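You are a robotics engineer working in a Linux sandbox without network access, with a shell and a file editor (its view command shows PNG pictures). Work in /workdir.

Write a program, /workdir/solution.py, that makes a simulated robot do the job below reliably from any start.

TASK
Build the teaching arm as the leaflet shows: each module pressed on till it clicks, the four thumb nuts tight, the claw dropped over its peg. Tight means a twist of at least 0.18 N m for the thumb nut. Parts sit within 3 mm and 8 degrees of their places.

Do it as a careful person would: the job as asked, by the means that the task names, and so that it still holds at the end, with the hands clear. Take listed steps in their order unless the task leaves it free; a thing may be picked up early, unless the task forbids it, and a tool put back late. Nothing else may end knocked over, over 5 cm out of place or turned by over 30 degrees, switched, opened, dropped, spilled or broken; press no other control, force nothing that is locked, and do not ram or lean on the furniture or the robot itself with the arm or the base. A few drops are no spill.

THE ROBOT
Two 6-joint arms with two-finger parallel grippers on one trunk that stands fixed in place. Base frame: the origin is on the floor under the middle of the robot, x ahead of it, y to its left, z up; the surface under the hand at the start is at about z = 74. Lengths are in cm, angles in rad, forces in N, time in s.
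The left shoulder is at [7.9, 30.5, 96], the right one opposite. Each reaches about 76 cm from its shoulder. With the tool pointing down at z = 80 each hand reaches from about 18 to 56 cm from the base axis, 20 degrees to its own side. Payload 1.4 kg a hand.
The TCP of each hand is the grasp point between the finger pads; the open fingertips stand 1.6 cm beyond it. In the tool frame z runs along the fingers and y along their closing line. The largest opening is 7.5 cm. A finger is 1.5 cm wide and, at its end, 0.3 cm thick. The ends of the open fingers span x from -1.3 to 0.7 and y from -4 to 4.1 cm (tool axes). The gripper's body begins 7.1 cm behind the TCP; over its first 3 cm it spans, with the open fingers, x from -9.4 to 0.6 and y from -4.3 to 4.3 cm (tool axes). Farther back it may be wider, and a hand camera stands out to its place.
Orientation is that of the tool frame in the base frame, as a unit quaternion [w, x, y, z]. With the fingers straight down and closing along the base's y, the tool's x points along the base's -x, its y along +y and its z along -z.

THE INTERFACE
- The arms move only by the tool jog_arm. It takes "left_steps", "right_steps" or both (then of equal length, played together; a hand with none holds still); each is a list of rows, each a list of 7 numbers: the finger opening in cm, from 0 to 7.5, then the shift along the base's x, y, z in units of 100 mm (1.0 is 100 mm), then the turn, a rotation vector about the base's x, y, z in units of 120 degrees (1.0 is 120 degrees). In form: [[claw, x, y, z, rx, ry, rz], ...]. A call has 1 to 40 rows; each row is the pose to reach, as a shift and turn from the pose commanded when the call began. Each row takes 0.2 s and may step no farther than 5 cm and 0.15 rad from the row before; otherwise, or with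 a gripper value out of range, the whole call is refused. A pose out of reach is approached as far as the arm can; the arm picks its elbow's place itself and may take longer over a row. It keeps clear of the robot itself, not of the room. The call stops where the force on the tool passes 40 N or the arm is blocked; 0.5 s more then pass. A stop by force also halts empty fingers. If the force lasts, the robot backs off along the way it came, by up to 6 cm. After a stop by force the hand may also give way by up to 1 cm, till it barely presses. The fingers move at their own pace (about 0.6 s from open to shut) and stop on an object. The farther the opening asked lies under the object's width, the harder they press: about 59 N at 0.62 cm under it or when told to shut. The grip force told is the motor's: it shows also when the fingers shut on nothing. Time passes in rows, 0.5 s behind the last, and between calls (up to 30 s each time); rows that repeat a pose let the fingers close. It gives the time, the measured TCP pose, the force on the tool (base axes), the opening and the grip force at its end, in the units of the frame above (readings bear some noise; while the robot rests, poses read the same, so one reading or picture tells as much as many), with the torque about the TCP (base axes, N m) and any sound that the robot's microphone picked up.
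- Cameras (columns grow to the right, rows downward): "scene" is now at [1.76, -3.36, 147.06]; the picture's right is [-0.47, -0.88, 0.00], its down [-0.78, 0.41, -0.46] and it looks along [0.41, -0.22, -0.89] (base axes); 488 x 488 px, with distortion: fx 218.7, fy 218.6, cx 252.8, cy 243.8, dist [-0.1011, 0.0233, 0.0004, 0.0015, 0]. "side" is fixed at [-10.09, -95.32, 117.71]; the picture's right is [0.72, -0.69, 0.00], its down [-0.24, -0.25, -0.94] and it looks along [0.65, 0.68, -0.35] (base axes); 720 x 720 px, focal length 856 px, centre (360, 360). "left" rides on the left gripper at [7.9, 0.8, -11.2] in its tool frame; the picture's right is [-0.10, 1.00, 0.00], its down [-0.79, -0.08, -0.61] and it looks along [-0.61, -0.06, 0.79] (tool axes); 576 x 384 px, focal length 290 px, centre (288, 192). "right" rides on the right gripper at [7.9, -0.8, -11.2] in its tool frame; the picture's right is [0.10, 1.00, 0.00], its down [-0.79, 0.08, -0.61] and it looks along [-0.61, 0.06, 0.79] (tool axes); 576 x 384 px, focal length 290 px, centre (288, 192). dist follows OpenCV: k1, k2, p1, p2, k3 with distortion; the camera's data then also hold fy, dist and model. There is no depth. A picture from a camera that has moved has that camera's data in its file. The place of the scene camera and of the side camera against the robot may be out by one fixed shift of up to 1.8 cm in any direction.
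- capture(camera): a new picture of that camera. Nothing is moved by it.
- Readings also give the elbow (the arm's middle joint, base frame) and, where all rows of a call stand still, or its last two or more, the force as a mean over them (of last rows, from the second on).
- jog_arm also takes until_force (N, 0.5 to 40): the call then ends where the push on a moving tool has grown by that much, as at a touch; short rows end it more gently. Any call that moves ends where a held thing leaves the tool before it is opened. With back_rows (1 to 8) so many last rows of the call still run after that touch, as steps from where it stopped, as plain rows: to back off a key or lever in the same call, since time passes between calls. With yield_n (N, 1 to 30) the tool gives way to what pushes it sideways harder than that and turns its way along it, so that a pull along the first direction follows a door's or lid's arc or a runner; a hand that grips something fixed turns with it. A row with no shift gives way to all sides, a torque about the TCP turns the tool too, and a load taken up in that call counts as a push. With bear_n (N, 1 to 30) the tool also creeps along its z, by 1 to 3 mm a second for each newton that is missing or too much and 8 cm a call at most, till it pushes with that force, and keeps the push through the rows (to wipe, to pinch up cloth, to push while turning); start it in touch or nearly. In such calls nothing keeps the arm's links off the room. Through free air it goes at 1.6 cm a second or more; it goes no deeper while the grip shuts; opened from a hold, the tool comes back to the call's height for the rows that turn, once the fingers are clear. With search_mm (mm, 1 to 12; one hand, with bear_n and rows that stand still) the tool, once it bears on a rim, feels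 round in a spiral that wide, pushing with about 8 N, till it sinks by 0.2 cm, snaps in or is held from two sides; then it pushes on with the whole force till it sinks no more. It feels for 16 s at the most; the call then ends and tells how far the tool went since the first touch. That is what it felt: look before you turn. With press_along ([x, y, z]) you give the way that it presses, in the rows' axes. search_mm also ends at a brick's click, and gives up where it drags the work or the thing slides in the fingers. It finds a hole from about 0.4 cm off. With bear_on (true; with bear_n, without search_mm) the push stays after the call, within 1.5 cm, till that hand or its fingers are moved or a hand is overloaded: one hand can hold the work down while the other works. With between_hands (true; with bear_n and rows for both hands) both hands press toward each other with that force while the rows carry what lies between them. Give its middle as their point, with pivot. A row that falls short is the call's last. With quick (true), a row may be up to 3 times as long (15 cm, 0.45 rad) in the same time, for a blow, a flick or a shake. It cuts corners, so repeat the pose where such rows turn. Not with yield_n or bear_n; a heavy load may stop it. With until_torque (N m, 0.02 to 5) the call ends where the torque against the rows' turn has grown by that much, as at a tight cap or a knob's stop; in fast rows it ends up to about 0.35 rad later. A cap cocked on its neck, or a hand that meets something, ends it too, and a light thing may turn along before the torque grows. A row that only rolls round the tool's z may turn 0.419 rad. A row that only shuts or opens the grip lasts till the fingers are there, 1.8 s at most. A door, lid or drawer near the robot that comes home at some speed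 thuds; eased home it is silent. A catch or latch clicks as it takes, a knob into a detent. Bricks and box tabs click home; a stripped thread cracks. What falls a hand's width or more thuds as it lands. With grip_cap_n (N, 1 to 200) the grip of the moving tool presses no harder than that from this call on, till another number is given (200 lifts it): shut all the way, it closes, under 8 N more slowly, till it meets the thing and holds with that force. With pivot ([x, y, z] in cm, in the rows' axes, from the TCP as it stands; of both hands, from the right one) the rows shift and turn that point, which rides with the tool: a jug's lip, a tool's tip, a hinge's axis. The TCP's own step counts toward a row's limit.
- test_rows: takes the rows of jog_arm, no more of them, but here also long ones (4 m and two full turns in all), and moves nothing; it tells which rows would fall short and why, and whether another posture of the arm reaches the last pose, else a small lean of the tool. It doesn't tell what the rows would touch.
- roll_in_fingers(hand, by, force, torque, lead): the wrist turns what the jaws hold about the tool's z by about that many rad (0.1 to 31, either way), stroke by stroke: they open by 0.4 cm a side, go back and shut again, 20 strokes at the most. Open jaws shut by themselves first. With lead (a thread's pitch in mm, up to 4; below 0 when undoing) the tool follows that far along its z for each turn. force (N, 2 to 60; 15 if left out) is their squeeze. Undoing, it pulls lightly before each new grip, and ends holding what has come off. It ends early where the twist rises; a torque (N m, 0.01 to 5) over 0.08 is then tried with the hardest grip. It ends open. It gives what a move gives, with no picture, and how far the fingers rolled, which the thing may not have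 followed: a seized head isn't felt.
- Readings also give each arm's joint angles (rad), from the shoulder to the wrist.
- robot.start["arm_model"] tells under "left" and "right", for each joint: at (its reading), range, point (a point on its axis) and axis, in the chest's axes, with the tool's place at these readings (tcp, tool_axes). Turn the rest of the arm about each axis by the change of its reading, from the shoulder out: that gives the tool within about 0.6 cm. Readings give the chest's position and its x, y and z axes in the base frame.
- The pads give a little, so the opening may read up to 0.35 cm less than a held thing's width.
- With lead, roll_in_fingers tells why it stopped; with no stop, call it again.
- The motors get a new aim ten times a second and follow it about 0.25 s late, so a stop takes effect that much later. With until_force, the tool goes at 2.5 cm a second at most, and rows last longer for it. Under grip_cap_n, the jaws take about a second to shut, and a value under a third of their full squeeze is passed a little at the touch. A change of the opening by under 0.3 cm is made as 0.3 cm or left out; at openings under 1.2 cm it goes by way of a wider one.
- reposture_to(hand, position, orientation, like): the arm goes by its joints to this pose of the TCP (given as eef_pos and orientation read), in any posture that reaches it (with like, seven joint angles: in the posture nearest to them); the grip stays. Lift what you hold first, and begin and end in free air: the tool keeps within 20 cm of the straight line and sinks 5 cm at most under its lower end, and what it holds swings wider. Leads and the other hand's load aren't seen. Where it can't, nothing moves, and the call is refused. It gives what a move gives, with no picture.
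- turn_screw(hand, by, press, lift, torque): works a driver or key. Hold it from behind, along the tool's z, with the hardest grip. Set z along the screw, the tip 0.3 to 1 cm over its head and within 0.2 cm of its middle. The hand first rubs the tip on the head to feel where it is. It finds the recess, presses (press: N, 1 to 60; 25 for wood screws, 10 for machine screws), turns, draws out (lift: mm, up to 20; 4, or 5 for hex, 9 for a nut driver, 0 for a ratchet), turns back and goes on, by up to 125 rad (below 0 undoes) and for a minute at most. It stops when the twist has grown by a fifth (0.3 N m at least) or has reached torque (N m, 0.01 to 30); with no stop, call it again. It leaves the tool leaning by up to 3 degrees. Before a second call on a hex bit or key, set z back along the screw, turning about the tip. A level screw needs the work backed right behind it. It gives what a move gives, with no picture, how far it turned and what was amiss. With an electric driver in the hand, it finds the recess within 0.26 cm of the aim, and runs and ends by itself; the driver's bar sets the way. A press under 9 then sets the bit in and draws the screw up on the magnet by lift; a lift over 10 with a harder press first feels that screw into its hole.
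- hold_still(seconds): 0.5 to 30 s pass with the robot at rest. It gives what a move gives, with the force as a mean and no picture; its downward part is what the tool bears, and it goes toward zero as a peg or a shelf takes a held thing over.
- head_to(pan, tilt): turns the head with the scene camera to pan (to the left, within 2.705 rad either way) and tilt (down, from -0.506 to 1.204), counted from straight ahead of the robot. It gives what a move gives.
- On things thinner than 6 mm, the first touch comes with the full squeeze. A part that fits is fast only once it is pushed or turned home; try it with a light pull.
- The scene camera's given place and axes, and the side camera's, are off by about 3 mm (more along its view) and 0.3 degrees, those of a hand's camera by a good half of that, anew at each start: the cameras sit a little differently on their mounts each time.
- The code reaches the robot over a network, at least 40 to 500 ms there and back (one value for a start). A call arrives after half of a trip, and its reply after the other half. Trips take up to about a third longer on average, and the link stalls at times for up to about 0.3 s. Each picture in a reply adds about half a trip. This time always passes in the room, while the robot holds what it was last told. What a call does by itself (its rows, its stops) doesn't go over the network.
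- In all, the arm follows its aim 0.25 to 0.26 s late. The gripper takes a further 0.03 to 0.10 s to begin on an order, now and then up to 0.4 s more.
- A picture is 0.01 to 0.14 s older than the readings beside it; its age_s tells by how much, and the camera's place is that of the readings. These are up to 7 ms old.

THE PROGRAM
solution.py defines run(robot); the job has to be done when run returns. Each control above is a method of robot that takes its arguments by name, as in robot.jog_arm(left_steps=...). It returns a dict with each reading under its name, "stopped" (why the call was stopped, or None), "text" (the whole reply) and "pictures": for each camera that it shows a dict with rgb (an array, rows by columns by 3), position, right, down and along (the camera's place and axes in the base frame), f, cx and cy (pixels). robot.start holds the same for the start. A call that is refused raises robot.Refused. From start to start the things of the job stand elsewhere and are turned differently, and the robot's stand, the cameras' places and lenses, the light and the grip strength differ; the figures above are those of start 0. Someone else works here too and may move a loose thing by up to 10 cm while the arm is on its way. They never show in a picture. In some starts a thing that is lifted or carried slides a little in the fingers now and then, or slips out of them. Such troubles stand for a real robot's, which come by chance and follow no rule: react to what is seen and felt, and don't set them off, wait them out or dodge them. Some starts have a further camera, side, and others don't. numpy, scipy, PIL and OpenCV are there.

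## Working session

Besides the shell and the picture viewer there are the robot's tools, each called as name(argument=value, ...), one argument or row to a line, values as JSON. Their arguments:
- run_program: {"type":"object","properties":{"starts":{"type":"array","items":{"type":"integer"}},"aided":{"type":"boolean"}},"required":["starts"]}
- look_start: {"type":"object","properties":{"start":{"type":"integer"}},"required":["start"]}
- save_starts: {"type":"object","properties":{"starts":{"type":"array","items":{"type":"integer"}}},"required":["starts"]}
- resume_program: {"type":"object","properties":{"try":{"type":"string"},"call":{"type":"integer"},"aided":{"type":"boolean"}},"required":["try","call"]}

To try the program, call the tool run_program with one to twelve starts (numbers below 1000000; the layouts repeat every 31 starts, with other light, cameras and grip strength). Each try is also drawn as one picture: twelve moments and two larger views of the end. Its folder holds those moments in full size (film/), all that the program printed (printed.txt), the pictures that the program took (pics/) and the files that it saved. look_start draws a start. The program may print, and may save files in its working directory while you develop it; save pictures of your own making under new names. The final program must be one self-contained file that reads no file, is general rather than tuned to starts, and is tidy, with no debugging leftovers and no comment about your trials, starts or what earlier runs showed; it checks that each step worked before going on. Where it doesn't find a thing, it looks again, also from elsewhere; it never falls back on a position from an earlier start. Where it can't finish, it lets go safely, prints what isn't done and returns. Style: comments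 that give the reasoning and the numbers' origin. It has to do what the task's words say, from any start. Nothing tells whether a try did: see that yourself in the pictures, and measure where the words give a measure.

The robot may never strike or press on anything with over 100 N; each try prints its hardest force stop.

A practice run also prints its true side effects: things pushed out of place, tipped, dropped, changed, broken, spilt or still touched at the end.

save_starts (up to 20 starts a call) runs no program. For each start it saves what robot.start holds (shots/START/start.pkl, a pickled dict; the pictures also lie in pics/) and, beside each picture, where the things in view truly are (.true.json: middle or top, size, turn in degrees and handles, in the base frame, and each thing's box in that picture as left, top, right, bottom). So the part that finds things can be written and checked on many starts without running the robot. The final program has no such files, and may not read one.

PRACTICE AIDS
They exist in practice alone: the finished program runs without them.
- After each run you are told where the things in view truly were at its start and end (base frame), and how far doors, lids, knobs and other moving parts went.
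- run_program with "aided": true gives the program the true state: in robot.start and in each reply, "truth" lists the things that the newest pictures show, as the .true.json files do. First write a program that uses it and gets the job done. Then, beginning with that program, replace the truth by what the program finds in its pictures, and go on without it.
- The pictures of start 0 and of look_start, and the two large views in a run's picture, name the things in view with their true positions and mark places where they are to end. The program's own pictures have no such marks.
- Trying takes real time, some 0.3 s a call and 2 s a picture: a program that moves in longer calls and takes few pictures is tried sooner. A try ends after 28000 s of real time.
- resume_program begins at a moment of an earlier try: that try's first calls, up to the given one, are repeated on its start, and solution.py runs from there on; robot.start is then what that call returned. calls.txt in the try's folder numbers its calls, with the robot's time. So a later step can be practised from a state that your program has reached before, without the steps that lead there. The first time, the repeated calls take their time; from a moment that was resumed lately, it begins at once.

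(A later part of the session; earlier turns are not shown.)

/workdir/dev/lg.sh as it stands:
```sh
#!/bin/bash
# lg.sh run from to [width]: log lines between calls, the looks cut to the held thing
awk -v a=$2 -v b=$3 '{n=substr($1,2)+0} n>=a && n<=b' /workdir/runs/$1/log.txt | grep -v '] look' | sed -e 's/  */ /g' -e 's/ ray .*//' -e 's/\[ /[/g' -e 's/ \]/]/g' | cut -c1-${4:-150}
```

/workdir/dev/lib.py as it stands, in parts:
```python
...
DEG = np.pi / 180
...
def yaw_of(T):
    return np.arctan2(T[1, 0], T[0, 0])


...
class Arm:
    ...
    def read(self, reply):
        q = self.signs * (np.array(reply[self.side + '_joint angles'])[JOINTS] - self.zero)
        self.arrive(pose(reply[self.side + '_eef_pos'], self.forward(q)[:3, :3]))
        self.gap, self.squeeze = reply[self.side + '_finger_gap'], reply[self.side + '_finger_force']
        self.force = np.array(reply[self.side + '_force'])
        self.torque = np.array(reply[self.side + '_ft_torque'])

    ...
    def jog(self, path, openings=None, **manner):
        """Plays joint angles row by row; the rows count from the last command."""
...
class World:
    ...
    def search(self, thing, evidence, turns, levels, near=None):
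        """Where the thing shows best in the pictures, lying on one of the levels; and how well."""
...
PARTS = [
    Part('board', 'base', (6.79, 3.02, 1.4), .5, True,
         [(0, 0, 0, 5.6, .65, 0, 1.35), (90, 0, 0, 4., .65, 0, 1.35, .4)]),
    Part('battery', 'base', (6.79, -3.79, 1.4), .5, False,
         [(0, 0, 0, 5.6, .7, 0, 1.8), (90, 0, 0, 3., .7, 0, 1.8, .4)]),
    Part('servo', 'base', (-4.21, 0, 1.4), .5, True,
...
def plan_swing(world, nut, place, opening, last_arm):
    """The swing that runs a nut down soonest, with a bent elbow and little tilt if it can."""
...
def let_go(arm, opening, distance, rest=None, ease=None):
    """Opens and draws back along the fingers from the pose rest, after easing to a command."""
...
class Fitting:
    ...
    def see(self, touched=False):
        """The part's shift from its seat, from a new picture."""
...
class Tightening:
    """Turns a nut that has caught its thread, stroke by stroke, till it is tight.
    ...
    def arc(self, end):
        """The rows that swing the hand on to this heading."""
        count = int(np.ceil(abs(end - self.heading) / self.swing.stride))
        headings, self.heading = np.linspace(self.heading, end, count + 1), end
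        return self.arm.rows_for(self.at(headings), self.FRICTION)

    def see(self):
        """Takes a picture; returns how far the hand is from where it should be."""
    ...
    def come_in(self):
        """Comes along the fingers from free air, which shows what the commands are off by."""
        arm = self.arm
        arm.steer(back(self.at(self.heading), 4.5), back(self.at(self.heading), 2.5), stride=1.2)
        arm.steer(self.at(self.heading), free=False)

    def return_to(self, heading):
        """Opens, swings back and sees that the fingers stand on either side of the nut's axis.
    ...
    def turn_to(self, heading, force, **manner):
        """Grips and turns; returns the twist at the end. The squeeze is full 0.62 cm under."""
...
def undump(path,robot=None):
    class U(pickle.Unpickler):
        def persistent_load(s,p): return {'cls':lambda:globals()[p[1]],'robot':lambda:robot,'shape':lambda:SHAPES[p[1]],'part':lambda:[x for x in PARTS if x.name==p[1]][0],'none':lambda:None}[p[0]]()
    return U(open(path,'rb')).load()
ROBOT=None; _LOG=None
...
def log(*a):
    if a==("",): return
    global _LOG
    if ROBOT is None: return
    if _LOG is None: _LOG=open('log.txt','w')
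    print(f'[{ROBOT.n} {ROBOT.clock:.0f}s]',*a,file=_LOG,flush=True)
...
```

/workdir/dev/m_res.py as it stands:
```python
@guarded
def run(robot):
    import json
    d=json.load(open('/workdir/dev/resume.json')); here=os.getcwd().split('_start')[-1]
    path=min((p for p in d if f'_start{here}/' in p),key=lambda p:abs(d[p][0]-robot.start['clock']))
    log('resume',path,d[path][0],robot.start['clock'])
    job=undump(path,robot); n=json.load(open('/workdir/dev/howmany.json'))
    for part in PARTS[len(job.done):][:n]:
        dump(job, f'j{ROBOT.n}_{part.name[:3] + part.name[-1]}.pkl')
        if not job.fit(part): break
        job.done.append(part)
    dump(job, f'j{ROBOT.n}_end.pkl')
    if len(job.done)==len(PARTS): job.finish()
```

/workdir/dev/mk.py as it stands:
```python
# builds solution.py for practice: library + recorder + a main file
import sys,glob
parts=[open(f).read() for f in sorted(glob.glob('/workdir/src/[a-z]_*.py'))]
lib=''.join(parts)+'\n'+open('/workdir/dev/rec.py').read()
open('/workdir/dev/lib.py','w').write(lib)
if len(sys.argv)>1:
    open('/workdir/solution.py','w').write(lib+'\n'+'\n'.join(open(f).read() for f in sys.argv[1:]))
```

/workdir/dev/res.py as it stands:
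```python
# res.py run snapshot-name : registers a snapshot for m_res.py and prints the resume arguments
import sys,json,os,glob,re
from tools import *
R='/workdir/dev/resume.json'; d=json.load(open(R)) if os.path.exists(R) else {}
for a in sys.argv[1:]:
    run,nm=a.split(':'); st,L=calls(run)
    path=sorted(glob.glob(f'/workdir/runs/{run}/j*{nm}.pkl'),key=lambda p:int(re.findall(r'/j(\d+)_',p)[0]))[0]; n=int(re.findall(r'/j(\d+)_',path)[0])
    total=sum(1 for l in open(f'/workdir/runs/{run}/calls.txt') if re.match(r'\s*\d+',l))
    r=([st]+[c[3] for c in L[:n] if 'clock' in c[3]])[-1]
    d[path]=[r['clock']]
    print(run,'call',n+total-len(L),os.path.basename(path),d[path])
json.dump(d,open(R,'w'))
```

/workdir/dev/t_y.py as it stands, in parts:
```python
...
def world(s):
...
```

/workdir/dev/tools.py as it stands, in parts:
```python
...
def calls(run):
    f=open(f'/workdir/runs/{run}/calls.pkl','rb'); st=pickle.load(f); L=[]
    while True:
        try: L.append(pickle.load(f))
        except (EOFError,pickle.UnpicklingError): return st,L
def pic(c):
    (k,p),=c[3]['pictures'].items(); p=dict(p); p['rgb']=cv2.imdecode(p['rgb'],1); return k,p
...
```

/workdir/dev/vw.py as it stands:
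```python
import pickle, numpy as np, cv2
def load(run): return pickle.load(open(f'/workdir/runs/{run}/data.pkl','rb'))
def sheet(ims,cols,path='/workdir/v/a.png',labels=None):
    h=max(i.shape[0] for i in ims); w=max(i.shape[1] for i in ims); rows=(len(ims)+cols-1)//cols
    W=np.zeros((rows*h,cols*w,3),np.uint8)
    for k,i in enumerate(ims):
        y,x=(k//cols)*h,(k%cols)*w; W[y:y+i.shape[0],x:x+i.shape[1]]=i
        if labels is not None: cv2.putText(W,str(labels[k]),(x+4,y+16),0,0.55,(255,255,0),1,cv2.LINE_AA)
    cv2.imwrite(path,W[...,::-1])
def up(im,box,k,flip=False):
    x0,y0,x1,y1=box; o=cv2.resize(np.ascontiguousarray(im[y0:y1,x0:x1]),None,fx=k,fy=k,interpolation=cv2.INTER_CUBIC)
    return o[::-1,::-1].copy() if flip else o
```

```bash
cd /workdir/dev; cat > t_nut.py <<'E'
from tools import *
import re
from scipy.spatial.transform import Rotation as Ro
D={126:(-110,-88,[-152,-140,-164,-139],[(51.7,5.1),(51.4,14.1),(58.9,5.4),(58.6,14.4)]),128:(-90,-88,[-139,-121,-119,139]),129:(-116,-86,[-148,-146,-133,-124]),130:(-79,-100,[-119,-103,-106,-94]),132:(-69,-92,[-116,-94,-96,-83]),136:(-80,-88,[-126,-106,-109,-91]),138:(-84,-84,[-135,-137,-113,-85]),139:(-67,-88,[-142,-96,-78,-76]),141:(-85,-85,[-135,-123,-117,-91]),145:(-114,-104,[-157,-145,-157,-123]),150:(-94,-84,[-133,-118,-116,-102]),154:(-55,-102,[160,-74,-95,-60])}
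for s,(y0,yb,fin,*_) in D.items():
    run=f'028_start{s}'; st,L=calls(run); txt=open(f'/workdir/runs/{run}/log.txt').read().split('\n'); out=[]
    for n in range(1,5):
        i=[k for k,l in enumerate(txt) if f'===== nut {n} ' in l][-1]; side=txt[i].split()[5]
        num=lambda l:int(re.match(r'\[(\d+)',l)[1])
        g=num(next(l for l in txt[i:] if 'gripped' in l)); c=next(k for k in range(i,len(txt)) if 'catch_thread' in txt[k]); e=num([l for l in txt[i:c] if 'see enter T' in l][-1])
        ncatch=sum('catch_thread' in l for l in txt[i:next(k for k in range(i,len(txt)) if 'released' in txt[k])])
        def R(n):
            r=next(c[3] for c in L[:n][::-1] if side+'_orientation' in c[3]); q=r[side+'_orientation']; return Ro.from_quat([*q[1:],q[0]]).as_matrix()
        d=yaw_of(R(e)@R(g).T)/DEG
        # truth lists nuts 1..4 in the order of the tray
        pr=[l for l in txt[i:next((k for k in range(i+1,len(txt)) if re.search(r'===== (nut [%d]|disc)'%(n+1),txt[k])),len(txt))] if 'prove' in l][-1]
        tw=[float(x) for x in re.search(r'prove \d+ \[(.*)\]',pr)[1].split()]
        out.append((y0+d,max(tw),ncatch))
    # stud order in the truth: near-right, near-left, far-right, far-left ; mine: far-left, near-left(?)...
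    print(s,yb,[(round(a),t,c) for a,t,c in out],fin,[round((f-a+180)%360-180) for f,(a,_,_) in zip(fin[::-1],out)])
E
python t_nut.py
```

```text
126 -88 [(-118, 0.49, 1), (-117, 0.64, 1), (-118, 0.47, 1), (-133, 0.42, 1)] [-152, -140, -164, -139] [-21, -47, -22, -19]
128 -88 [(-72, 0.63, 1), (-101, 0.41, 1), (-102, 0.44, 1), (-117, 0.5, 1)] [-139, -121, -119, 139] [-149, -18, -19, -22]
129 -86 [(-105, 0.62, 1), (-116, 0.42, 1), (-131, 0.37, 1), (-131, 0.43, 1)] [-148, -146, -133, -124] [-19, -17, -15, -17]
130 -100 [(-69, 0.56, 1), (-85, 0.43, 1), (-85, 0.42, 1), (-100, 0.41, 1)] [-119, -103, -106, -94] [-25, -21, -18, -19]
132 -92 [(-61, 0.53, 1), (-76, 0.91, 1), (-77, 0.44, 1), (-92, 0.53, 1)] [-116, -94, -96, -83] [-22, -20, -17, -24]
136 -88 [(-73, 0.45, 1), (-88, 0.48, 1), (-88, 0.44, 1), (-103, 0.48, 1)] [-126, -106, -109, -91] [-18, -21, -18, -23]
138 -84 [(-68, 0.44, 1), (-98, 0.39, 1), (-112, 0.49, 1), (-113, 0.53, 1)] [-135, -137, -113, -85] [-17, -15, -25, -22]
139 -88 [(-58, 0.46, 1), (-58, 0.43, 1), (-72, 0.58, 1), (-103, 0.41, 1)] [-142, -96, -78, -76] [-18, -20, -24, -39]
141 -85 [(-71, 0.54, 1), (-99, 0.39, 1), (-99, 0.54, 1), (-115, 0.36, 1)] [-135, -123, -117, -91] [-20, -18, -24, -20]
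145 -104 [(-104, 0.46, 1), (-134, 0.51, 1), (-120, 0.62, 1), (-134, 0.55, 1)] [-157, -145, -157, -123] [-19, -23, -25, -23]
150 -84 [(-83, 0.43, 1), (-99, 0.36, 1), (-99, 0.39, 1), (-114, 0.46, 1)] [-133, -118, -116, -102] [-19, -17, -19, -19]
154 -102 [(-42, 0.45, 1), (-73, 0.58, 1), (-58, 0.43, 1), (-88, 0.61, 1)] [160, -74, -95, -60] [-18, -22, -16, -112]
```

```bash
cd /workdir; bash dev/lg.sh 028_start128 196 279 150 | sed 's/ base .*//' | cut -c1-125
```

```text
[197 409s] see enter F (0.05 -0.03 1.16|-0.4 -0.1 0.0) F [-0.8 -0.8 1.8] aim [0. 0.]
[199 412s] see enter T (0.03 0.10 0.55|0.4 0.3 0.0) F [-0.4 -0.9 6.7] aim [0. 0.]
[201 416s] see catch_thread T (0.05 0.07 0.56|0.1 0.3 -49.3) F [-9.6 3.7 -6.5] aim [0. 0.]
[203 421s] released (0.00 0.00 0.58|-0.1 -0.1 -0.0) 0.76 clicks 0
[203 421s] ===== strokes nut 1 left tilt 35 sweep 100 secs 171
[205 424s] nut 0.60 F [1.7 -1.3 -1.5] off (-2.47 1.40 3.28|0.2 0.9 -0.5)
[209 432s] nut 0.60 F [-8.3 5.7 -0.6] off (0.08 -0.05 0.03|-0.1 -0.6 0.5)
[210 436s] turned tq [-0.02 0.19 0.07] grip 30.0 2.45 F [-8.2 3.3 -0.5] off (0.03 0.08 -0.08|-0.5 0.1 0.8)
[212 440s] nut 0.59 F [-9.1 6.2 -1.4] off (-0.02 0.05 0.09|-0.2 -0.5 0.2)
[213 445s] turned tq [-0.01 0.31 0.08] grip 34.8 2.45 F [-7.9 1.6 0.1] off (0.05 0.05 -0.01|-0.6 0.0 0.9)
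[215 449s] nut 0.56 F [-8.5 5.8 -0.4] off (-0.01 0.03 0.06|-0.1 -0.0 -0.1)
[216 454s] turned tq [-0.01 0.32 0.07] grip 26.4 2.43 F [-8.1 3.1 -0.6] off (-0.03 0.10 -0.03|-0.5 0.2 1.2)
[218 458s] nut 0.53 F [-8.9 6.6 0.8] off (0.07 0.07 0.02|-0.2 -0.2 -0.0)
[219 463s] turned tq [-0.05 0.2 0.08] grip 30.1 2.41 F [-8.7 1.9 -0.2] off (0.03 0.06 -0.02|-0.6 0.3 1.1)
[221 466s] nut 0.51 F [-7.5 6. -0.2] off (-0.01 -0.03 0.03|-0.5 -0.2 0.3)
[222 471s] turned tq [-0.06 0.31 0.06] grip 30.0 2.45 F [-8.7 2.8 -0.3] off (0.05 0.08 -0.02|-0.5 0.1 0.8)
[224 474s] nut 0.48 F [-8.2 6.4 -0.2] off (-0.02 0.02 0.05|-0.0 -0.0 -0.3)
[225 479s] turned tq [0.02 0.33 0.09] grip 29.6 2.41 F [-7.5 1.5 0.7] off (0.11 0.09 0.04|-0.7 0.3 0.9)
[227 483s] nut 0.45 F [-7.9 5.9 -0.9] off (0.02 0.05 0.10|-0.1 -0.1 0.0)
[228 488s] turned tq [-0.03 0.23 0.08] grip 28.7 2.39 F [-8.7 2.1 -0.5] off (0.07 0.07 0.01|-0.6 0.4 1.0)
[230 492s] nut 0.43 F [-6.3 4.1 0.] off (0.02 0.02 0.09|-0.4 -0.2 0.2)
[231 497s] turned tq [-0.05 0.27 0.08] grip 29.8 2.45 F [-8.3 2.3 -0.2] off (0.05 0.09 -0.05|-0.4 0.1 1.0)
[233 501s] nut 0.40 F [-8.7 5.8 0.8] off (-0.07 0.06 0.03|-0.1 -0.0 -0.1)
[234 506s] turned tq [0. 0.25 0.05] grip 30.2 2.43 F [-9.2 2.5 0.4] off (0.07 0.05 -0.02|-0.6 0.4 1.0)
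[236 510s] nut 0.37 F [-7.3 5.5 0.] off (0.05 0.02 0.02|-0.1 -0.1 0.1)
[237 515s] turned tq [0.02 0.28 0.11] grip 25.9 2.43 F [-8.5 2. 1.] off (0.01 0.12 -0.12|-0.5 0.5 1.0)
[239 519s] nut 0.34 F [-8.6 5.7 -0.3] off (-0.01 -0.05 0.05|-0.2 -0.0 -0.3)
[240 524s] turned tq [0. 0.18 0.08] grip 30.7 2.43 F [-5.8 2.1 0.2] off (0.01 0.10 -0.06|-0.4 0.5 0.9)
[242 528s] nut 0.32 F [-8.6 6.8 -0.3] off (0.00 0.01 0.03|-0.3 -0.2 0.4)
[243 532s] turned tq [-0.06 0.3 0.08] grip 29.9 2.45 F [-7.8 2.7 0.4] off (0.05 0.06 0.01|-0.7 -0.2 0.7)
[245 536s] nut 0.29 F [-8.1 6. 0.6] off (-0.06 0.00 0.01|-0.1 0.0 -0.2)
[246 541s] turned tq [0.03 0.29 0.07] grip 25.4 2.41 F [-3.1 0.4 0.1] off (-0.00 0.10 -0.01|-0.1 0.4 0.9)
[248 545s] nut 0.26 F [-8. 5.9 -0.1] off (0.07 0.03 0.12|-0.1 -0.2 0.1)
[249 550s] turned tq [-0.03 0.23 0.11] grip 29.4 2.41 F [-9. 2.7 -0.2] off (0.03 0.08 -0.06|-0.5 0.3 0.9)
[251 554s] nut 0.23 F [-8.5 6.9 -0.2] off (-0.07 -0.02 -0.03|-0.2 -0.1 -0.2)
[252 559s] turned tq [-0.08 0.17 0.08] grip 30.8 2.45 F [-9.2 2.2 0.5] off (-0.01 0.09 -0.02|-0.5 0.5 1.1)
[254 563s] nut 0.21 F [-4.2 2.8 0.3] off (0.04 0.03 0.09|-0.4 -0.1 -0.1)
[255 568s] turned tq [0. 0.28 0.09] grip 30.0 2.43 F [-7.2 2.4 0.3] off (0.04 0.08 -0.02|-0.4 0.4 1.0)
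[257 572s] nut 0.18 F [-8.1 6. 1.] off (-0.00 0.04 0.07|-0.1 -0.0 0.1)
[258 577s] turned tq [-0.04 0.23 0.07] grip 25.4 2.39 F [-8.4 1.5 -0.2] off (0.04 0.07 -0.02|-0.6 0.5 0.9)
[260 581s] nut 0.15 F [-8.4 5.2 0.6] off (-0.02 -0.03 0.01|0.1 0.1 0.1)
[261 584s] HEARD None stopped in row 3 (left hand): the torque grew by the amount asked; the commanded pose is now the measur
[261 584s] stopped at 49 tq [0. -0.12 -0.06] grip 30.1 2.41 F [-8.1 5.3 -0.5]
[263 586s] nut 0.17 F [6.5 -4.2 -1.1] off (0.13 0.02 -0.18|0.0 -0.1 0.4)
[264 590s] turned tq [-0.11 -0.06 0.09] grip 41.3 2.39 F [4.7 -1.7 -0.2] off (-0.01 0.03 -0.01|-0.2 0.3 1.0)
[266 593s] prove 40 [0. 0.09 0.06 0.05] 40.4
[268 596s] nut 0.15 F [-7.9 5.8 0.2] off (-0.16 -0.02 0.21|-0.0 0.1 0.5)
[269 601s] turned tq [0. 0.28 0.13] grip 29.3 2.43 F [-9.1 2.5 0.2] off (-0.06 0.17 -0.02|-0.3 0.2 1.2)
[271 605s] nut 0.12 F [-8.1 5.9 -0.3] off (-0.14 0.03 0.05|0.1 -0.1 0.1)
[272 611s] HEARD None stopped in row 12 (left hand): the torque grew by the amount asked; the commanded pose is now the measu
[272 611s] stopped at -42 tq [0.06 -0.25 -0.12] grip 25.4 2.39 F [4.9 -2.1 1.9]
[274 614s] nut 0.08 F [-6.5 3.7 0.1] off (0.17 0.03 0.04|0.0 0.3 2.5)
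[275 617s] turned tq [-0.05 0.08 0.41] grip 42.9 2.43 F [6.9 -4.4 -0.4] off (0.07 0.10 -0.24|-1.1 0.8 2.8)
[276 618s] prove 40 [0. 0.41 0.63] 43.6
[279 623s] nut 0.08 F [6.6 -3.7 -1.1] off (-1.76 0.79 2.78|-1.2 0.5 1.4)
[279 623s] ===== nut 2 right 150 40 cost 0.8 4.9 3.9
```

```bash
cd /workdir; bash dev/lg.sh 028_start154 650 668 150 | sed 's/ base .*//' | cut -c1-125;  bash dev/lg.sh 028_start154 745 770 150 | sed 's/ base .*//' | cut -c1-125
```

```text
[650 1204s] see enter F (0.05 -0.49 2.79|-0.6 0.5 -0.5) F [1.3 -0.3 1.6] aim [0. 0.]
[652 1207s] see enter F (-0.22 0.02 1.22|-0.0 0.2 0.2) F [-4.5 2.1 1.] aim [0. 0.]
[654 1210s] see enter T (-0.01 -0.03 0.63|0.0 -0.3 0.2) F [2.6 -1.5 10.6] aim [0. 0.]
[656 1213s] see catch_thread T (-0.03 -0.02 0.61|0.2 0.0 -48.9) F [-5.7 3.7 -4.1] aim [0. 0.]
[658 1216s] released (-0.00 -0.00 0.59|0.1 -0.1 0.0) 0.79 clicks 0
[658 1216s] ===== strokes nut 4 left tilt 25 sweep 120 secs 144
[660 1220s] nut 0.60 F [6.4 -3.3 -0.4] off (-1.72 1.27 3.77|0.7 1.0 -0.2)
[664 1226s] nut 0.61 F [-7. 7.4 -0.4] off (-0.06 -0.06 -0.07|-0.1 0.1 0.3)
[665 1230s] turned tq [0.06 0.25 0.1] grip 25.3 2.43 F [-8.3 4.3 0.3] off (0.05 0.04 0.14|-0.0 0.1 1.1)
[667 1234s] nut 0.58 F [-7.2 6.5 0.2] off (-0.14 -0.01 0.14|0.0 0.3 0.3)
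[668 1238s] turned tq [0.14 0.23 0.05] grip 26.0 2.43 F [-8.9 3.6 -0.6] off (0.12 0.24 -0.31|0.6 0.3 1.0)
[745 1384s] nut 0.17 F [5.2 -2.8 -0.7] off (0.05 0.06 -0.08|0.0 -0.3 2.9)
[746 1386s] turned tq [0.23 0.02 0.07] grip 40.7 2.46 F [7. -6. 0.5] off (0.11 0.05 -0.04|-0.8 -0.2 1.5)
[748 1388s] prove 40 [0. 0.07 0.07 0.09] 41.0
[750 1391s] nut 0.16 F [-6.3 5.5 0.] off (-0.17 0.18 0.07|0.3 0.6 1.4)
[751 1397s] turned tq [-0.01 -0.1 0.1] grip 29.6 2.5 F [-10.4 5.2 -0.3] off (0.01 0.15 -0.05|-1.1 -0.1 1.4)
[753 1400s] nut 0.14 F [-7.7 7.2 -0.3] off (-0.20 -0.02 -0.05|0.2 0.3 0.5)
[754 1403s] HEARD None stopped in row 4 (left hand): the torque grew by the amount asked; the commanded pose is now the measu
[754 1403s] stopped at 55 tq [0.13 0.15 -0.08] grip 30.5 2.46 F [-7.1 5.2 -1.2]
[756 1405s] nut 0.13 F [5.9 -5.1 -1.8] off (0.03 0.06 -0.13|0.0 -0.7 2.4)
[757 1408s] turned tq [0.14 0.03 0.07] grip 39.1 2.43 F [5.8 -5.2 0.] off (0.09 0.07 -0.03|-0.8 -0.3 1.5)
[759 1410s] prove 40 [0. 0.07 0.09 0.08] 39.2
[761 1412s] nut 0.12 F [-7.5 6.5 -0.7] off (-0.27 0.27 0.09|0.8 0.4 1.0)
[763 1414s] nut 0.12 F [-7.8 6.2 -0.6] off (0.09 -0.05 0.29|0.1 -0.3 1.1)
[764 1420s] HEARD None stopped in row 12 (left hand): the torque grew by the amount asked; the commanded pose is now the meas
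[764 1420s] stopped at -50 tq [-0.01 -0.38 -0.17] grip 28.6 2.43 F [5.4 -2.5 3.4]
[766 1423s] nut 0.10 F [-5.9 4.8 0.2] off (0.12 -0.12 -0.06|0.0 0.5 2.5)
[767 1426s] turned tq [-0.04 0.02 0.54] grip 41.1 2.43 F [6.5 -4.9 0.1] off (0.02 0.06 -0.26|-0.9 0.3 4.2)
[768 1427s] prove 40 [0. 0.54 0.61] 42.9
[770 1429s] nut 0.10 F [5.5 -3.4 -1.] off (-1.40 0.77 2.59|-1.2 0.7 5.2)
[770 1429s] ===== disc right 120 35 cost 0.6 7.5 6.6
```

```bash
cd /workdir/dev; cat > t_nut2.py <<'E'
from tools import *
import re
from scipy.spatial.transform import Rotation as Ro
for s in [126,128,129,130,132,136,138,139,141,145,150,154]:
    run=f'028_start{s}'; txt=open(f'/workdir/runs/{run}/log.txt').read().split('\n'); out=[]
    for n in range(1,5):
        i=[k for k,l in enumerate(txt) if f'===== strokes nut {n} ' in l][0]
        j=next(k for k in range(i+1,len(txt)) if re.search(r'===== (nut|disc|stopover)',txt[k]))
        sweep=int(re.search(r'sweep (\d+)',txt[i])[1]); tot=50; seg=txt[i:j]; seg=[l for l in seg if 'look' not in l and 'HEARD' not in l]
        for k,l in enumerate(seg):
            if 'turned' in l and not (k+1<len(seg) and 'prove' in seg[k+1]): tot+=sweep
            if 'stopped at' in l: tot+=sweep/2-int(re.search(r'stopped at (-?\d+)',l)[1])
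            if 'prove' in l: tot+=5*len(re.search(r'\[0\.(.*)\]',l.split('prove')[1])[1].split())+5
        h=[float(re.search(r'nut (-?\d\.\d+)',l)[1]) for l in seg if re.search(r'nut -?\d\.\d+',l)]
        out.append(f'{tot:.0f} (sw {sweep}, h {h[0]:.2f}->{h[-1]:.2f})')
    print(s,*out,sep=' | ')
E
python t_nut2.py
```

```text
126 | 2222 (sw 110, h 0.59->0.02) | 2218 (sw 90, h 0.59->0.04) | 2213 (sw 200, h 0.58->0.02) | 2190 (sw 135, h 0.59->0.04)
128 | 1978 (sw 100, h 0.60->0.08) | 2184 (sw 90, h 0.61->0.03) | 2185 (sw 130, h 0.63->0.06) | 2196 (sw 140, h 0.59->0.01)
129 | 2289 (sw 100, h 0.61->0.03) | 2212 (sw 100, h 0.60->0.04) | 2190 (sw 125, h 0.61->0.06) | 2216 (sw 200, h 0.60->0.01)
130 | 2251 (sw 100, h 0.59->0.01) | 2254 (sw 100, h 0.59->0.01) | 2307 (sw 200, h 0.60->0.02) | 2202 (sw 135, h 0.60->0.01)
132 | 2195 (sw 200, h 0.56->0.01) | 2210 (sw 135, h 0.58->0.02) | 2212 (sw 200, h 0.60->0.01) | 2285 (sw 200, h 0.59->0.05)
136 | 2214 (sw 100, h 0.59->0.01) | 2260 (sw 120, h 0.59->0.01) | 2213 (sw 200, h 0.59->0.02) | 2279 (sw 200, h 0.60->-0.00)
138 | 2188 (sw 200, h 0.55->0.00) | 2188 (sw 120, h 0.58->0.03) | 2328 (sw 200, h 0.56->0.03) | 2209 (sw 200, h 0.59->0.05)
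139 | 2188 (sw 125, h 0.58->0.02) | 2231 (sw 110, h 0.59->0.01) | 2237 (sw 200, h 0.58->0.02) | 2246 (sw 200, h 0.61->0.02)
141 | 2330 (sw 100, h 0.60->0.03) | 2240 (sw 75, h 0.60->0.05) | 2206 (sw 140, h 0.60->0.04) | 2275 (sw 115, h 0.60->0.04)
145 | 2193 (sw 100, h 0.57->0.02) | 2283 (sw 100, h 0.58->0.01) | 2239 (sw 200, h 0.59->0.02) | 2320 (sw 150, h 0.58->0.01)
150 | 2215 (sw 90, h 0.58->-0.02) | 2427 (sw 110, h 0.60->0.02) | 2217 (sw 200, h 0.59->0.02) | 2270 (sw 200, h 0.60->0.02)
154 | 2212 (sw 90, h 0.59->0.02) | 2193 (sw 90, h 0.61->0.03) | 2191 (sw 145, h 0.57->0.01) | 1925 (sw 120, h 0.60->0.10)
```

```bash
cd /workdir; bash dev/lg.sh 028_start138 20 62 170; echo; grep -n 'radio' runs/028_start138/log.txt | grep -v look | head -5
```

```text
[22 28s] base merits right [0.57 0.77 0.61 0.69 0.62]
[22 28s] base merits left [0.76 0.74 0.19 0.62 0.71]
[22 28s] survey {'base': (0, 0.84), 'leaflet': (1.0, 0.0), 'tray': (0.61, 0.86), 'deck': (0.89, 0.81), 'board': (0.33, 0.81), 'battery': (0.94, 0.85), 'radio': (0.32, 0.8
[22 28s] ===== board right 90 25 cost 0.6 7.5 7.0
[24 38s] approach (1.89 -0.12 -4.12|-0.2 -0.6 -0.5) moved (0.01 0.02 0.00|0.0 0.0 -0.1)
[26 40s] approach (0.81 -0.28 -2.00|-0.0 0.2 -0.5) moved (-0.01 0.02 0.00|0.0 0.0 -0.3)
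[27 44s] gripped 5.47 50.4 [1.3 0.5 2.1] (0.04 0.10 0.06|0.0 0.3 0.3)
[29 45s] lifted (-0.04 -0.00 -0.07|-0.1 -0.2 -0.1) 0.82 5.47
[30 52s] HEARD None stopped in row 23 (right hand): the held thing left the tool; the commanded pose is now the measured one
[30 52s] SETBACK board stopped in row 23 (right hand): the held thing left the tool; the commanded pose is now the measured one | fit:2454 set_on:2429 bring:2193 travel:1
[31 53s] SEEK board [53.57 -1.71 74.]
[33 56s] guess board 0.76 [54.62 -1.27 74.02] 0 -86
[39 67s] find board [(0, 56.4)]
[39 67s] guess board 0.77 [53.64 -1.76 75.43] 0 -87
[39 67s] ===== battery right 90 10 cost 0.4 7.5 7.0
[41 75s] approach (1.14 -0.13 -4.06|-0.3 -1.4 -0.9) moved (0.00 -0.00 0.00|0.0 0.0 -0.0)
[43 77s] approach (0.32 0.12 -2.38|-0.3 0.5 0.0) moved (-0.00 -0.00 0.00|0.0 0.0 -0.0)
[44 80s] gripped 5.52 51.4 [-3.7 -1.3 2.5] (-0.21 -0.09 0.13|0.1 0.3 0.1)
[46 81s] lifted (-0.11 0.00 -0.03|-0.0 0.1 0.0) 0.86 5.52
[48 86s] see enter F (0.01 -0.27 2.58|-0.3 0.1 0.5) F [-0.7 -0.3 0.8] aim [0. 0.]
[50 88s] see enter F (0.10 -0.21 1.02|-0.4 -0.2 0.2) F [-6.7 -5. 0.4] aim [0. 0.]
[52 92s] see enter T (-0.01 0.02 0.18|0.2 0.0 -0.0) F [-0.8 -0.5 0.7] aim [0. 0.]
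[53 94s] push 22 [-1.1 0.1 22.5] 0 (-0.20 -0.12 -0.39|-0.3 0.7 -0.1)
[55 95s] see push T (-0.01 0.03 0.04|-0.0 0.1 -0.0) F [-1.7 0. 5.] aim [-0.01 0.02]
[57 98s] released (-0.01 0.01 0.11|-0.0 -0.0 -0.0) 0.85 clicks 0
[57 98s] ===== servo left 90 10 cost 0.2 6.4 5.4
[60 106s] approach (1.31 -0.06 -6.00|-0.1 -0.4 0.8) moved (0.00 -0.00 0.00|-0.0 -0.0 -0.0)
[62 109s] approach (0.39 -0.04 -1.96|-0.0 -0.1 -0.4) moved (0.01 -0.01 0.00|-0.0 -0.0 -0.1)

23:[22 28s] survey {'base': (0, 0.84), 'leaflet': (1.0, 0.0), 'tray': (0.61, 0.86), 'deck': (0.89, 0.81), 'board': (0.33, 0.81), 'battery': (0.94, 0.85), 'radio': (0.32, 0.84), 'disc': (0.78, 0.86), 'forearm': (0.62, 0.81), 'upper': (0.32, 0.82), 'claw': (0.65, 0.81), 'shoulder': (0.58, 0.85), 'servo': (0.48, 0.84), 'elbow': (0.48, 0.84), 'head': (0.57, 0.81)}
102:[92 153s] ===== radio right 90 20 cost 0.6 3.0 2.8
```

```bash
cd /workdir; bash dev/lg.sh 028_start141 860 930 190; grep survey runs/028_start141/log.txt
```

```text
[862 1601s] approach (2.87 -2.72 -2.75|0.9 -0.6 -1.7) moved (-0.01 -0.00 -0.00|0.0 0.0 0.1)
[864 1603s] approach (1.72 -1.01 -1.21|0.0 0.1 0.5) moved (-0.01 -0.00 -0.00|-0.0 0.0 0.1)
[865 1607s] gripped 3.08 53.7 [-9. -1.7 2.9] (-0.02 -0.01 0.09|0.2 -0.0 0.2)
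[867 1608s] lifted (0.03 0.01 0.02|0.0 -0.1 0.0) 0.71 3.08
[869 1615s] see enter F (-0.26 -0.04 2.84|-0.3 -0.1 0.1) F [-1.7 1.2 -0.1] aim [0. 0.]
[871 1617s] see enter F (-0.05 0.13 1.58|-0.1 -0.0 0.3) F [-0.1 1.2 2.7] aim [0. 0.]
[873 1620s] see enter T (0.04 -0.02 0.48|0.0 -0.3 0.1) F [-0.6 -0.2 2.1] aim [0. 0.]
[874 1622s] HEARD snap None
[874 1622s] push 22 [-4.4 0.7 22.2] 1 (-0.20 0.42 -0.94|1.3 0.1 0.5)
[876 1625s] released (0.01 -0.01 -0.00|0.1 0.1 0.1) 0.72 clicks 1
[876 1625s] ===== forearm right 90 45 cost 1.6 2.46 2.46
[879 1635s] approach (3.13 0.55 -3.53|-0.0 -0.0 -0.7) moved (0.00 0.00 0.00|0.0 -0.0 0.0)
[881 1638s] approach (1.40 0.13 -1.64|0.1 0.2 -0.1) moved (-0.00 0.00 0.00|0.0 -0.0 0.0)
[882 1641s] gripped 1.29 53.6 [-7.3 -1.3 2.1] (0.09 0.10 -0.12|-0.0 -0.1 0.1)
[884 1642s] lifted (0.03 0.01 -0.03|-0.0 -0.1 0.1) 0.76 1.29
[886 1650s] see enter F (0.18 -0.34 3.11|-0.5 -0.3 0.2) F [-5.3 -5.2 -2.4] aim [0. 0.]
[888 1652s] see enter F (-0.05 0.06 1.47|-0.3 -0.1 -0.2) F [-1.1 -1.8 -1.7] aim [0. 0.]
[890 1654s] see enter T (-0.04 0.04 0.42|0.1 0.0 -0.2) F [5.9 6.2 1.4] aim [0. 0.]
[891 1656s] HEARD snap None
[891 1656s] push 22 [-1.3 -0.8 19.6] 1 (-0.29 -0.07 -1.01|-0.6 1.0 0.2)
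[893 1659s] released (-0.01 -0.01 0.02|-0.1 0.1 -0.3) 0.76 clicks 1
[893 1659s] ===== stopover head left 90 57 18 cost inf -> 2.0 [37.21 -11.25]
[896 1670s] approach (3.69 -1.31 -2.79|0.1 -0.2 -1.1) moved (-0.00 -0.01 0.00|-0.0 0.0 -0.0)
[898 1672s] approach (1.60 -0.56 -1.28|0.3 0.5 -0.4) moved (-0.00 -0.01 -0.00|0.0 0.0 -0.0)
[899 1676s] gripped 2.07 53.5 [-6.1 1.1 2.6] (0.05 0.23 -0.07|0.2 0.0 0.2)
[900 1679s] SETBACK head the fingers met something 5.8 cm wide | fit:2454 set_on:2420 relay:2357 pick:2299
[900 1679s] ===== stopover head left 90 57 27 cost inf -> 2.1 [41.21 -7.25]
[902 1682s] approach (4.98 -1.41 -1.91|0.7 -0.0 16.4) moved (0.96 -0.69 0.09|0.2 0.7 16.3)
[902 1682s] SETBACK head it lies elsewhere than thought | fit:2454 set_on:2420 relay:2357 pick:2290
[902 1682s] ===== stopover head left 90 57 9 cost inf -> 2.5 [37.21 -19.25]
[904 1684s] approach (3.33 -0.78 -3.43|0.8 1.1 -0.5) moved (0.02 -0.07 -0.07|0.2 -0.2 0.6)
[906 1686s] approach (1.95 -0.13 -1.28|0.7 -0.2 0.4) moved (0.10 -0.06 -0.10|0.4 -0.4 1.0)
[907 1692s] gripped 2.07 53.9 [4.1 0.7 -1.5] (0.32 -0.03 0.73|-0.2 -1.0 -0.0)
[908 1696s] SETBACK head the fingers met something 5.5 cm wide | fit:2454 set_on:2420 relay:2357 pick:2299
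[908 1696s] SEEK head [77.68 26.19 74.]
[910 1700s] guess head 0.85 [78.25 25.88 73.94] 0 -96
[912 1703s] find head [(0, 21.2), (1, 19.5), (2, 16.4), (3, 16.5), (4, 13.5), (5, 16.1)]
[912 1703s] guess head 0.85 [77.94 25.8 74.03] 0 -101
[912 1703s] SETBACK head no hand can take it to its seat | fit:2454 set_on:2423
[912 1703s] SEEK head [77.94 25.8 74.03]
[914 1705s] guess head 0.84 [78.23 25.87 74.02] 0 -99
[916 1708s] find head [(0, 20.7), (1, 19.8), (2, 15.9), (3, 16.0), (4, 12.9), (5, 15.3)]
[916 1708s] guess head 0.86 [78.04 26.08 74.03] 0 -100
[916 1708s] SETBACK head no hand can take it to its seat | fit:2454 set_on:2423
[916 1708s] SEEK head [78.04 26.08 74.03]
[918 1710s] guess head 0.85 [78.36 25.87 74.02] 0 -101
[920 1713s] find head [(0, 21.1), (1, 19.0), (2, 17.0), (3, 16.4), (4, 13.8), (5, 15.4)]
[920 1713s] guess head 0.85 [78.04 25.67 74.03] 0 -100
[920 1713s] SETBACK head no hand can take it to its seat | fit:2454 set_on:2423
[921 1717s] END ['head', 'claw']
[921 1717s] real 3305 cpu 125
[22 29s] survey {'base': (0, 0.85), 'leaflet': (1.0, 0.0), 'tray': (0.64, 0.86), 'deck': (0.91, 0.79), 'board': (0.26, 0.8), 'battery': (0.93, 0.84), 'radio': (0.37, 0.83), 'disc': (0.77, 0.86), 'forearm': (0.56, 0.82), 'upper': (0.31, 0.79), 'claw': (0.6, 0.81), 'shoulder': (0.48, 0.83), 'servo': (0.51, 0.83), 'elbow': (0.51, 0.83), 'head': (0.48, 0.82)}
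```

```bash
cd /workdir/dev; python res.py 028_start128:nut2; cat > m_x.py <<'E'
@guarded
def run(robot):
    job=undump('/workdir/runs/028_start128/j279_nut2.pkl',robot); world=job.world; part=PARTS[9]
    swing = plan_swing(world, world[part.name], (world['base'].pose @ part.seat)[:3, 3], Tightening.OPEN, job.last_arm); arm=swing.arm
    t=Tightening(world, part, swing, job.squeeze.get(arm, 55.))
    def tr(tag):
        t.see(); tt=ROBOT.truth; tt=tt['things'] if isinstance(tt,dict) else tt
        log('TRUTH',tag,[(x['name'][:5],x['centre'],x['yaw'],x['tilt']) for x in tt if x['name'] in('thumb nut','deck plate','arm base') and x['centre'][2]>77])
    def steps(force,start,angles,tag):
        t.return_to(start); tw=[t.turn_to(start+np.sign(angles[0])*.01,force)]
        for a in angles:
            arm.jog(t.arc(t.heading+a*DEG)[1:]); tw.append(arm.torque[2]); 
        log('STEPS',tag,force,np.array(tw),'F',arm.force); tr(tag+' held')
    tr('start'); t.come_in(); tr('in')
    steps(45,t.middle+15*DEG,[-4]*6,'on')
    steps(55,t.middle-40*DEG,[5]*5+[25,25],'back')
    steps(40,t.middle+45*DEG,[-20,-20,-10,-5,-5,-5,-5,-5,-5,-5],'again')
    for k in range(3): steps(40,t.middle+45*DEG,[-10]*9,'more')
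    arm.opening=t.OPEN; let_go(arm,t.OPEN,3.5); tr('end')
E
python mk.py m_x.py
```

```text
028_start128 call 279 j279_nut2.pkl [623.0]
```

resume_program(
  try="028_start128",
  call=279,
  aided=true,
)

```text
start 128: the program ran to its end; ended at 749 s after 80 calls; force stops 0; side effects: none; picture: runs/029_start128/film.png
truly, at the start (base frame, cm): arm base middle [54.5, -4.2, 77.2], turned -87.0 degrees; battery pack middle [44.0, -23.5, 74.9], turned -69.0 degrees; spacer middle [43.6, 35.4, 76.7], turned -90.0 degrees; spacer middle [43.5, 30.4, 76.7], turned -90.0 degrees; spacer middle [43.5, 25.4, 76.7], turned -90.0 degrees; spacer middle [43.5, 20.4, 76.7], turned -90.0 degrees; deck plate middle [60.6, 16.5, 75.7], turned -85.0 degrees; claw middle [72.5, -33.8, 75.1], turned -72.0 degrees; control board middle [44.1, -31.9, 75.2], turned -72.0 degrees; radio module middle [41.3, -46.9, 75.0], turned -53.0 degrees; base servo middle [43.4, 10.8, 76.6], turned -95.0 degrees; thumb nut middle [38.0, 35.4, 75.4], turned -90.0 degrees; thumb nut middle [37.9, 30.4, 75.4], turned -90.0 degrees; thumb nut middle [37.9, 25.4, 75.4], turned -90.0 degrees; thumb nut middle [37.9, 20.4, 75.4], turned -90.0 degrees; turret disc middle [56.0, -20.6, 75.1], turned -70.0 degrees
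truly, at the end (base frame, cm): arm base middle [54.6, -4.2, 77.2], turned -87.0 degrees; battery pack middle [51.1, -11.1, 76.3], turned -88.0 degrees; spacer middle [51.0, -4.7, 77.3], turned -132.0 degrees; spacer middle [50.6, 4.3, 77.3], turned -117.0 degrees; spacer middle [58.2, -4.4, 77.3], turned -102.0 degrees; spacer middle [57.8, 4.7, 77.3], turned -103.0 degrees; deck plate middle [54.4, -0.1, 79.5], turned -88.0 degrees; claw middle [72.5, -33.8, 75.1], turned -72.0 degrees; control board middle [57.9, -10.9, 76.6], turned -88.0 degrees; radio module middle [58.0, -12.3, 78.1], turned -88.0 degrees; base servo middle [54.4, 0.0, 78.1], turned -88.0 degrees; thumb nut middle [38.1, 35.4, 75.4], turned -90.0 degrees; thumb nut middle [38.1, 30.4, 75.4], turned -90.0 degrees; thumb nut middle [38.1, 25.4, 75.4], turned -90.0 degrees; thumb nut middle [57.8, 4.6, 80.4], turned -104.0 degrees; turret disc middle [56.0, -20.6, 75.1], turned -70.0 degrees
```

```bash
cd /workdir; grep -v '] look' runs/029_start128/log.txt | sed -e 's/  */ /g' -e 's/ base \[.*//' | grep 'TRUTH\|STEPS\|Trace\|Error' | cut -c1-260
```

```text
[1 624s] TRUTH start [('arm b', [54.6, -4.2, 77.2], -87.0, 0), ('deck ', [54.3, -0.1, 79.5], -87.0, 0), ('thumb', [57.8, 4.7, 80.5], 140.0, 0)]
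[4 629s] TRUTH in [('arm b', [54.6, -4.2, 77.2], -87.0, 0), ('deck ', [54.3, -0.1, 79.5], -87.0, 0), ('thumb', [57.8, 4.7, 80.5], 140.0, 0)]
[13 643s] STEPS on 45 [0.07 0.06 0.08 0.05 0.07 0.07 0.08] F [-8. 2.2 0.7]
[14 643s] TRUTH on held [('arm b', [54.6, -4.2, 77.2], -87.0, 0), ('deck ', [54.3, -0.1, 79.5], -87.0, 0), ('thumb', [57.8, 4.7, 80.5], 115.0, 0)]
[24 661s] STEPS back 55 [-0.07 -0.06 -0.1 -0.05 -0.06 -0.09 -0.05 -0.09] F [-6.1 4.2 1.1]
[25 661s] TRUTH back held [('arm b', [54.6, -4.2, 77.2], -87.0, 0), ('deck ', [54.3, -0.1, 79.5], -87.0, 0), ('thumb', [57.8, 4.7, 80.5], -170.0, 0)]
[38 681s] STEPS again 40 [0.11 0.1 0.1 0.07 0.07 0.07 0.11 0.11 0.09 0.07 0.03] F [-7.7 2.4 0.8]
[39 681s] TRUTH again held [('arm b', [54.6, -4.2, 77.2], -87.0, 0), ('deck ', [54.3, -0.1, 79.5], -87.0, 0), ('thumb', [57.8, 4.7, 80.5], 104.0, 0)]
[51 702s] STEPS more 40 [0.05 0.06 0.09 0.08 0.05 0.08 0.1 0.12 0.09 0.05] F [-8.9 1.5 0.2]
[52 702s] TRUTH more held [('arm b', [54.6, -4.2, 77.2], -87.0, 0), ('deck ', [54.4, -0.1, 79.5], -87.0, 0), ('thumb', [57.8, 4.7, 80.5], 12.0, 0)]
[64 723s] STEPS more 40 [0.06 0.06 0.03 0.05 0.04 0.09 0.08 0.07 0.13 0.22] F [-9. 1.5 -0.3]
[65 723s] TRUTH more held [('arm b', [54.6, -4.2, 77.2], -87.0, 0), ('deck ', [54.4, -0.1, 79.5], -87.0, 0), ('thumb', [57.8, 4.7, 80.4], -79.0, 0)]
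[77 744s] STEPS more 40 [0.15 0.36 0.62 0.7 0.44 0.59 0.65 0.5 0.43 0.64] F [-8.1 -0.3 -0.9]
[78 744s] TRUTH more held [('arm b', [54.6, -4.2, 77.2], -87.0, 0), ('deck ', [54.4, -0.1, 79.5], -88.0, 0), ('thumb', [57.8, 4.6, 80.4], -104.0, 0)]
[80 748s] TRUTH end [('arm b', [54.6, -4.2, 77.2], -87.0, 0), ('deck ', [54.4, -0.1, 79.5], -88.0, 0), ('thumb', [57.8, 4.6, 80.4], -104.0, 0)]
```

```bash
cd /workdir/dev; cat > t_p2.py <<'E'
from tools import *
ims=[];lab=[]
for a in sys.argv[1:]:
    run,ns=a.split(':'); st,L=calls(run)
    for n in ns.split(','):
        im=pic(L[int(n)-1])[1]['rgb'][::-1,::-1]; ims.append(cv2.resize(im[150:290,208:368],None,fx=3.4,fy=3.4,interpolation=cv2.INTER_CUBIC)); lab.append(run[-3:]+':'+n)
sheet(ims,3,labels=lab)
E
python t_p2.py 028_start128:271,274,279 028_start154:763,766,770; python - <<'E'
from tools import *
for run,ns in (('028_start128',(269,272,273,275,276,277,278)),('028_start154',(764,765,767,768,769))):
    st,L=calls(run)
    for n in ns:
        c=L[n-1]; r=c[3]
        print(run[-3:],n,c[1],{k:(len(v) if 'steps' in k else v) for k,v in c[2].items()},r['clock'],r.get('left_force'),r.get('left_ft_torque'),r.get('left_finger_gap'),r.get('left_finger_force'),r.get('left_joint angles'),r.get('left_eef_pos'))
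E
```

```text
128 269 jog_arm {'left_steps': 12, 'quick': True, 'until_torque': 0.12} 601.0 [-9.1, 2.5, 0.2] [0.0, 0.28, 0.13] 2.43 29.3 [0.361, 1.119, 0.0, 0.799, 0.845, 1.103, -0.815] [57.46, 5.57, 81.69]
128 272 jog_arm {'left_steps': 12, 'quick': True, 'until_torque': 0.12} 611.0 [4.9, -2.1, 1.9] [0.06, -0.25, -0.12] 2.39 25.4 [0.372, 1.075, 0.0, 0.888, 0.75, 1.147, -0.682] [57.4, 5.28, 81.75]
128 273 jog_arm {'left_steps': 7, 'quick': True} 613.6 [-6.5, 3.7, 0.1] [-0.09, -0.02, -0.04] 4.41 0.2 [0.497, 0.956, 0.0, 1.136, 0.483, 1.778, 0.314] [57.24, 4.6, 81.76]
128 275 jog_arm {'left_steps': 4, 'quick': True} 617.2 [6.9, -4.4, -0.4] [-0.05, 0.08, 0.41] 2.43 42.9 [0.469, 0.934, 0.0, 1.194, 0.421, 1.66, 0.169] [57.21, 4.85, 81.48]
128 276 jog_arm {'left_steps': 1} 618.4 [7.4, -5.5, 0.4] [-0.03, 0.05, 0.63] 2.45 43.6 [0.461, 0.925, 0.0, 1.216, 0.393, 1.616, 0.11] [57.25, 4.88, 81.47]
128 277 jog_arm {'left_steps': 8} 620.7 [0.7, 0.1, 0.0] [-0.03, -0.05, 0.05] 4.45 0.0 [0.459, 0.927, 0.0, 1.216, 0.384, 1.611, 0.11] [57.37, 4.84, 81.43]
128 278 jog_arm {'left_steps': 7} 623.0 [6.6, -3.7, -1.1] [-0.06, -0.02, -0.07] 4.45 0.0 [0.459, 0.798, 0.0, 1.319, 0.419, 1.59, 0.07] [55.32, 5.58, 84.58]
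154 764 jog_arm {'left_steps': 12, 'quick': True, 'until_torque': 0.12} 1420.0 [5.4, -2.5, 3.4] [-0.01, -0.38, -0.17] 2.43 28.6 [0.524, 1.04, 0.0, 0.913, 0.911, 1.206, -0.929] [51.31, 0.87, 81.81]
154 765 jog_arm {'left_steps': 7, 'quick': True} 1423.3 [-5.9, 4.8, 0.2] [-0.07, -0.04, -0.05] 4.42 0.0 [0.613, 0.932, 0.0, 1.126, 0.653, 1.703, 0.255] [50.67, -0.04, 81.97]
154 767 jog_arm {'left_steps': 4, 'quick': True} 1425.7 [6.5, -4.9, 0.1] [-0.04, 0.02, 0.54] 2.43 41.1 [0.595, 0.904, 0.0, 1.19, 0.59, 1.63, 0.119] [50.68, 0.29, 81.81]
154 768 jog_arm {'left_steps': 1} 1426.7 [0.2, -0.8, -0.2] [-0.13, 0.03, 0.61] 2.5 42.9 [0.59, 0.904, 0.0, 1.19, 0.586, 1.593, 0.051] [50.71, 0.28, 81.79]
154 769 jog_arm {'left_steps': 8} 1429.2 [5.5, -3.4, -1.0] [-0.04, -0.03, -0.06] 4.38 0.1 [0.59, 0.796, 0.0, 1.267, 0.614, 1.59, 0.056] [49.32, 1.05, 84.73]
```

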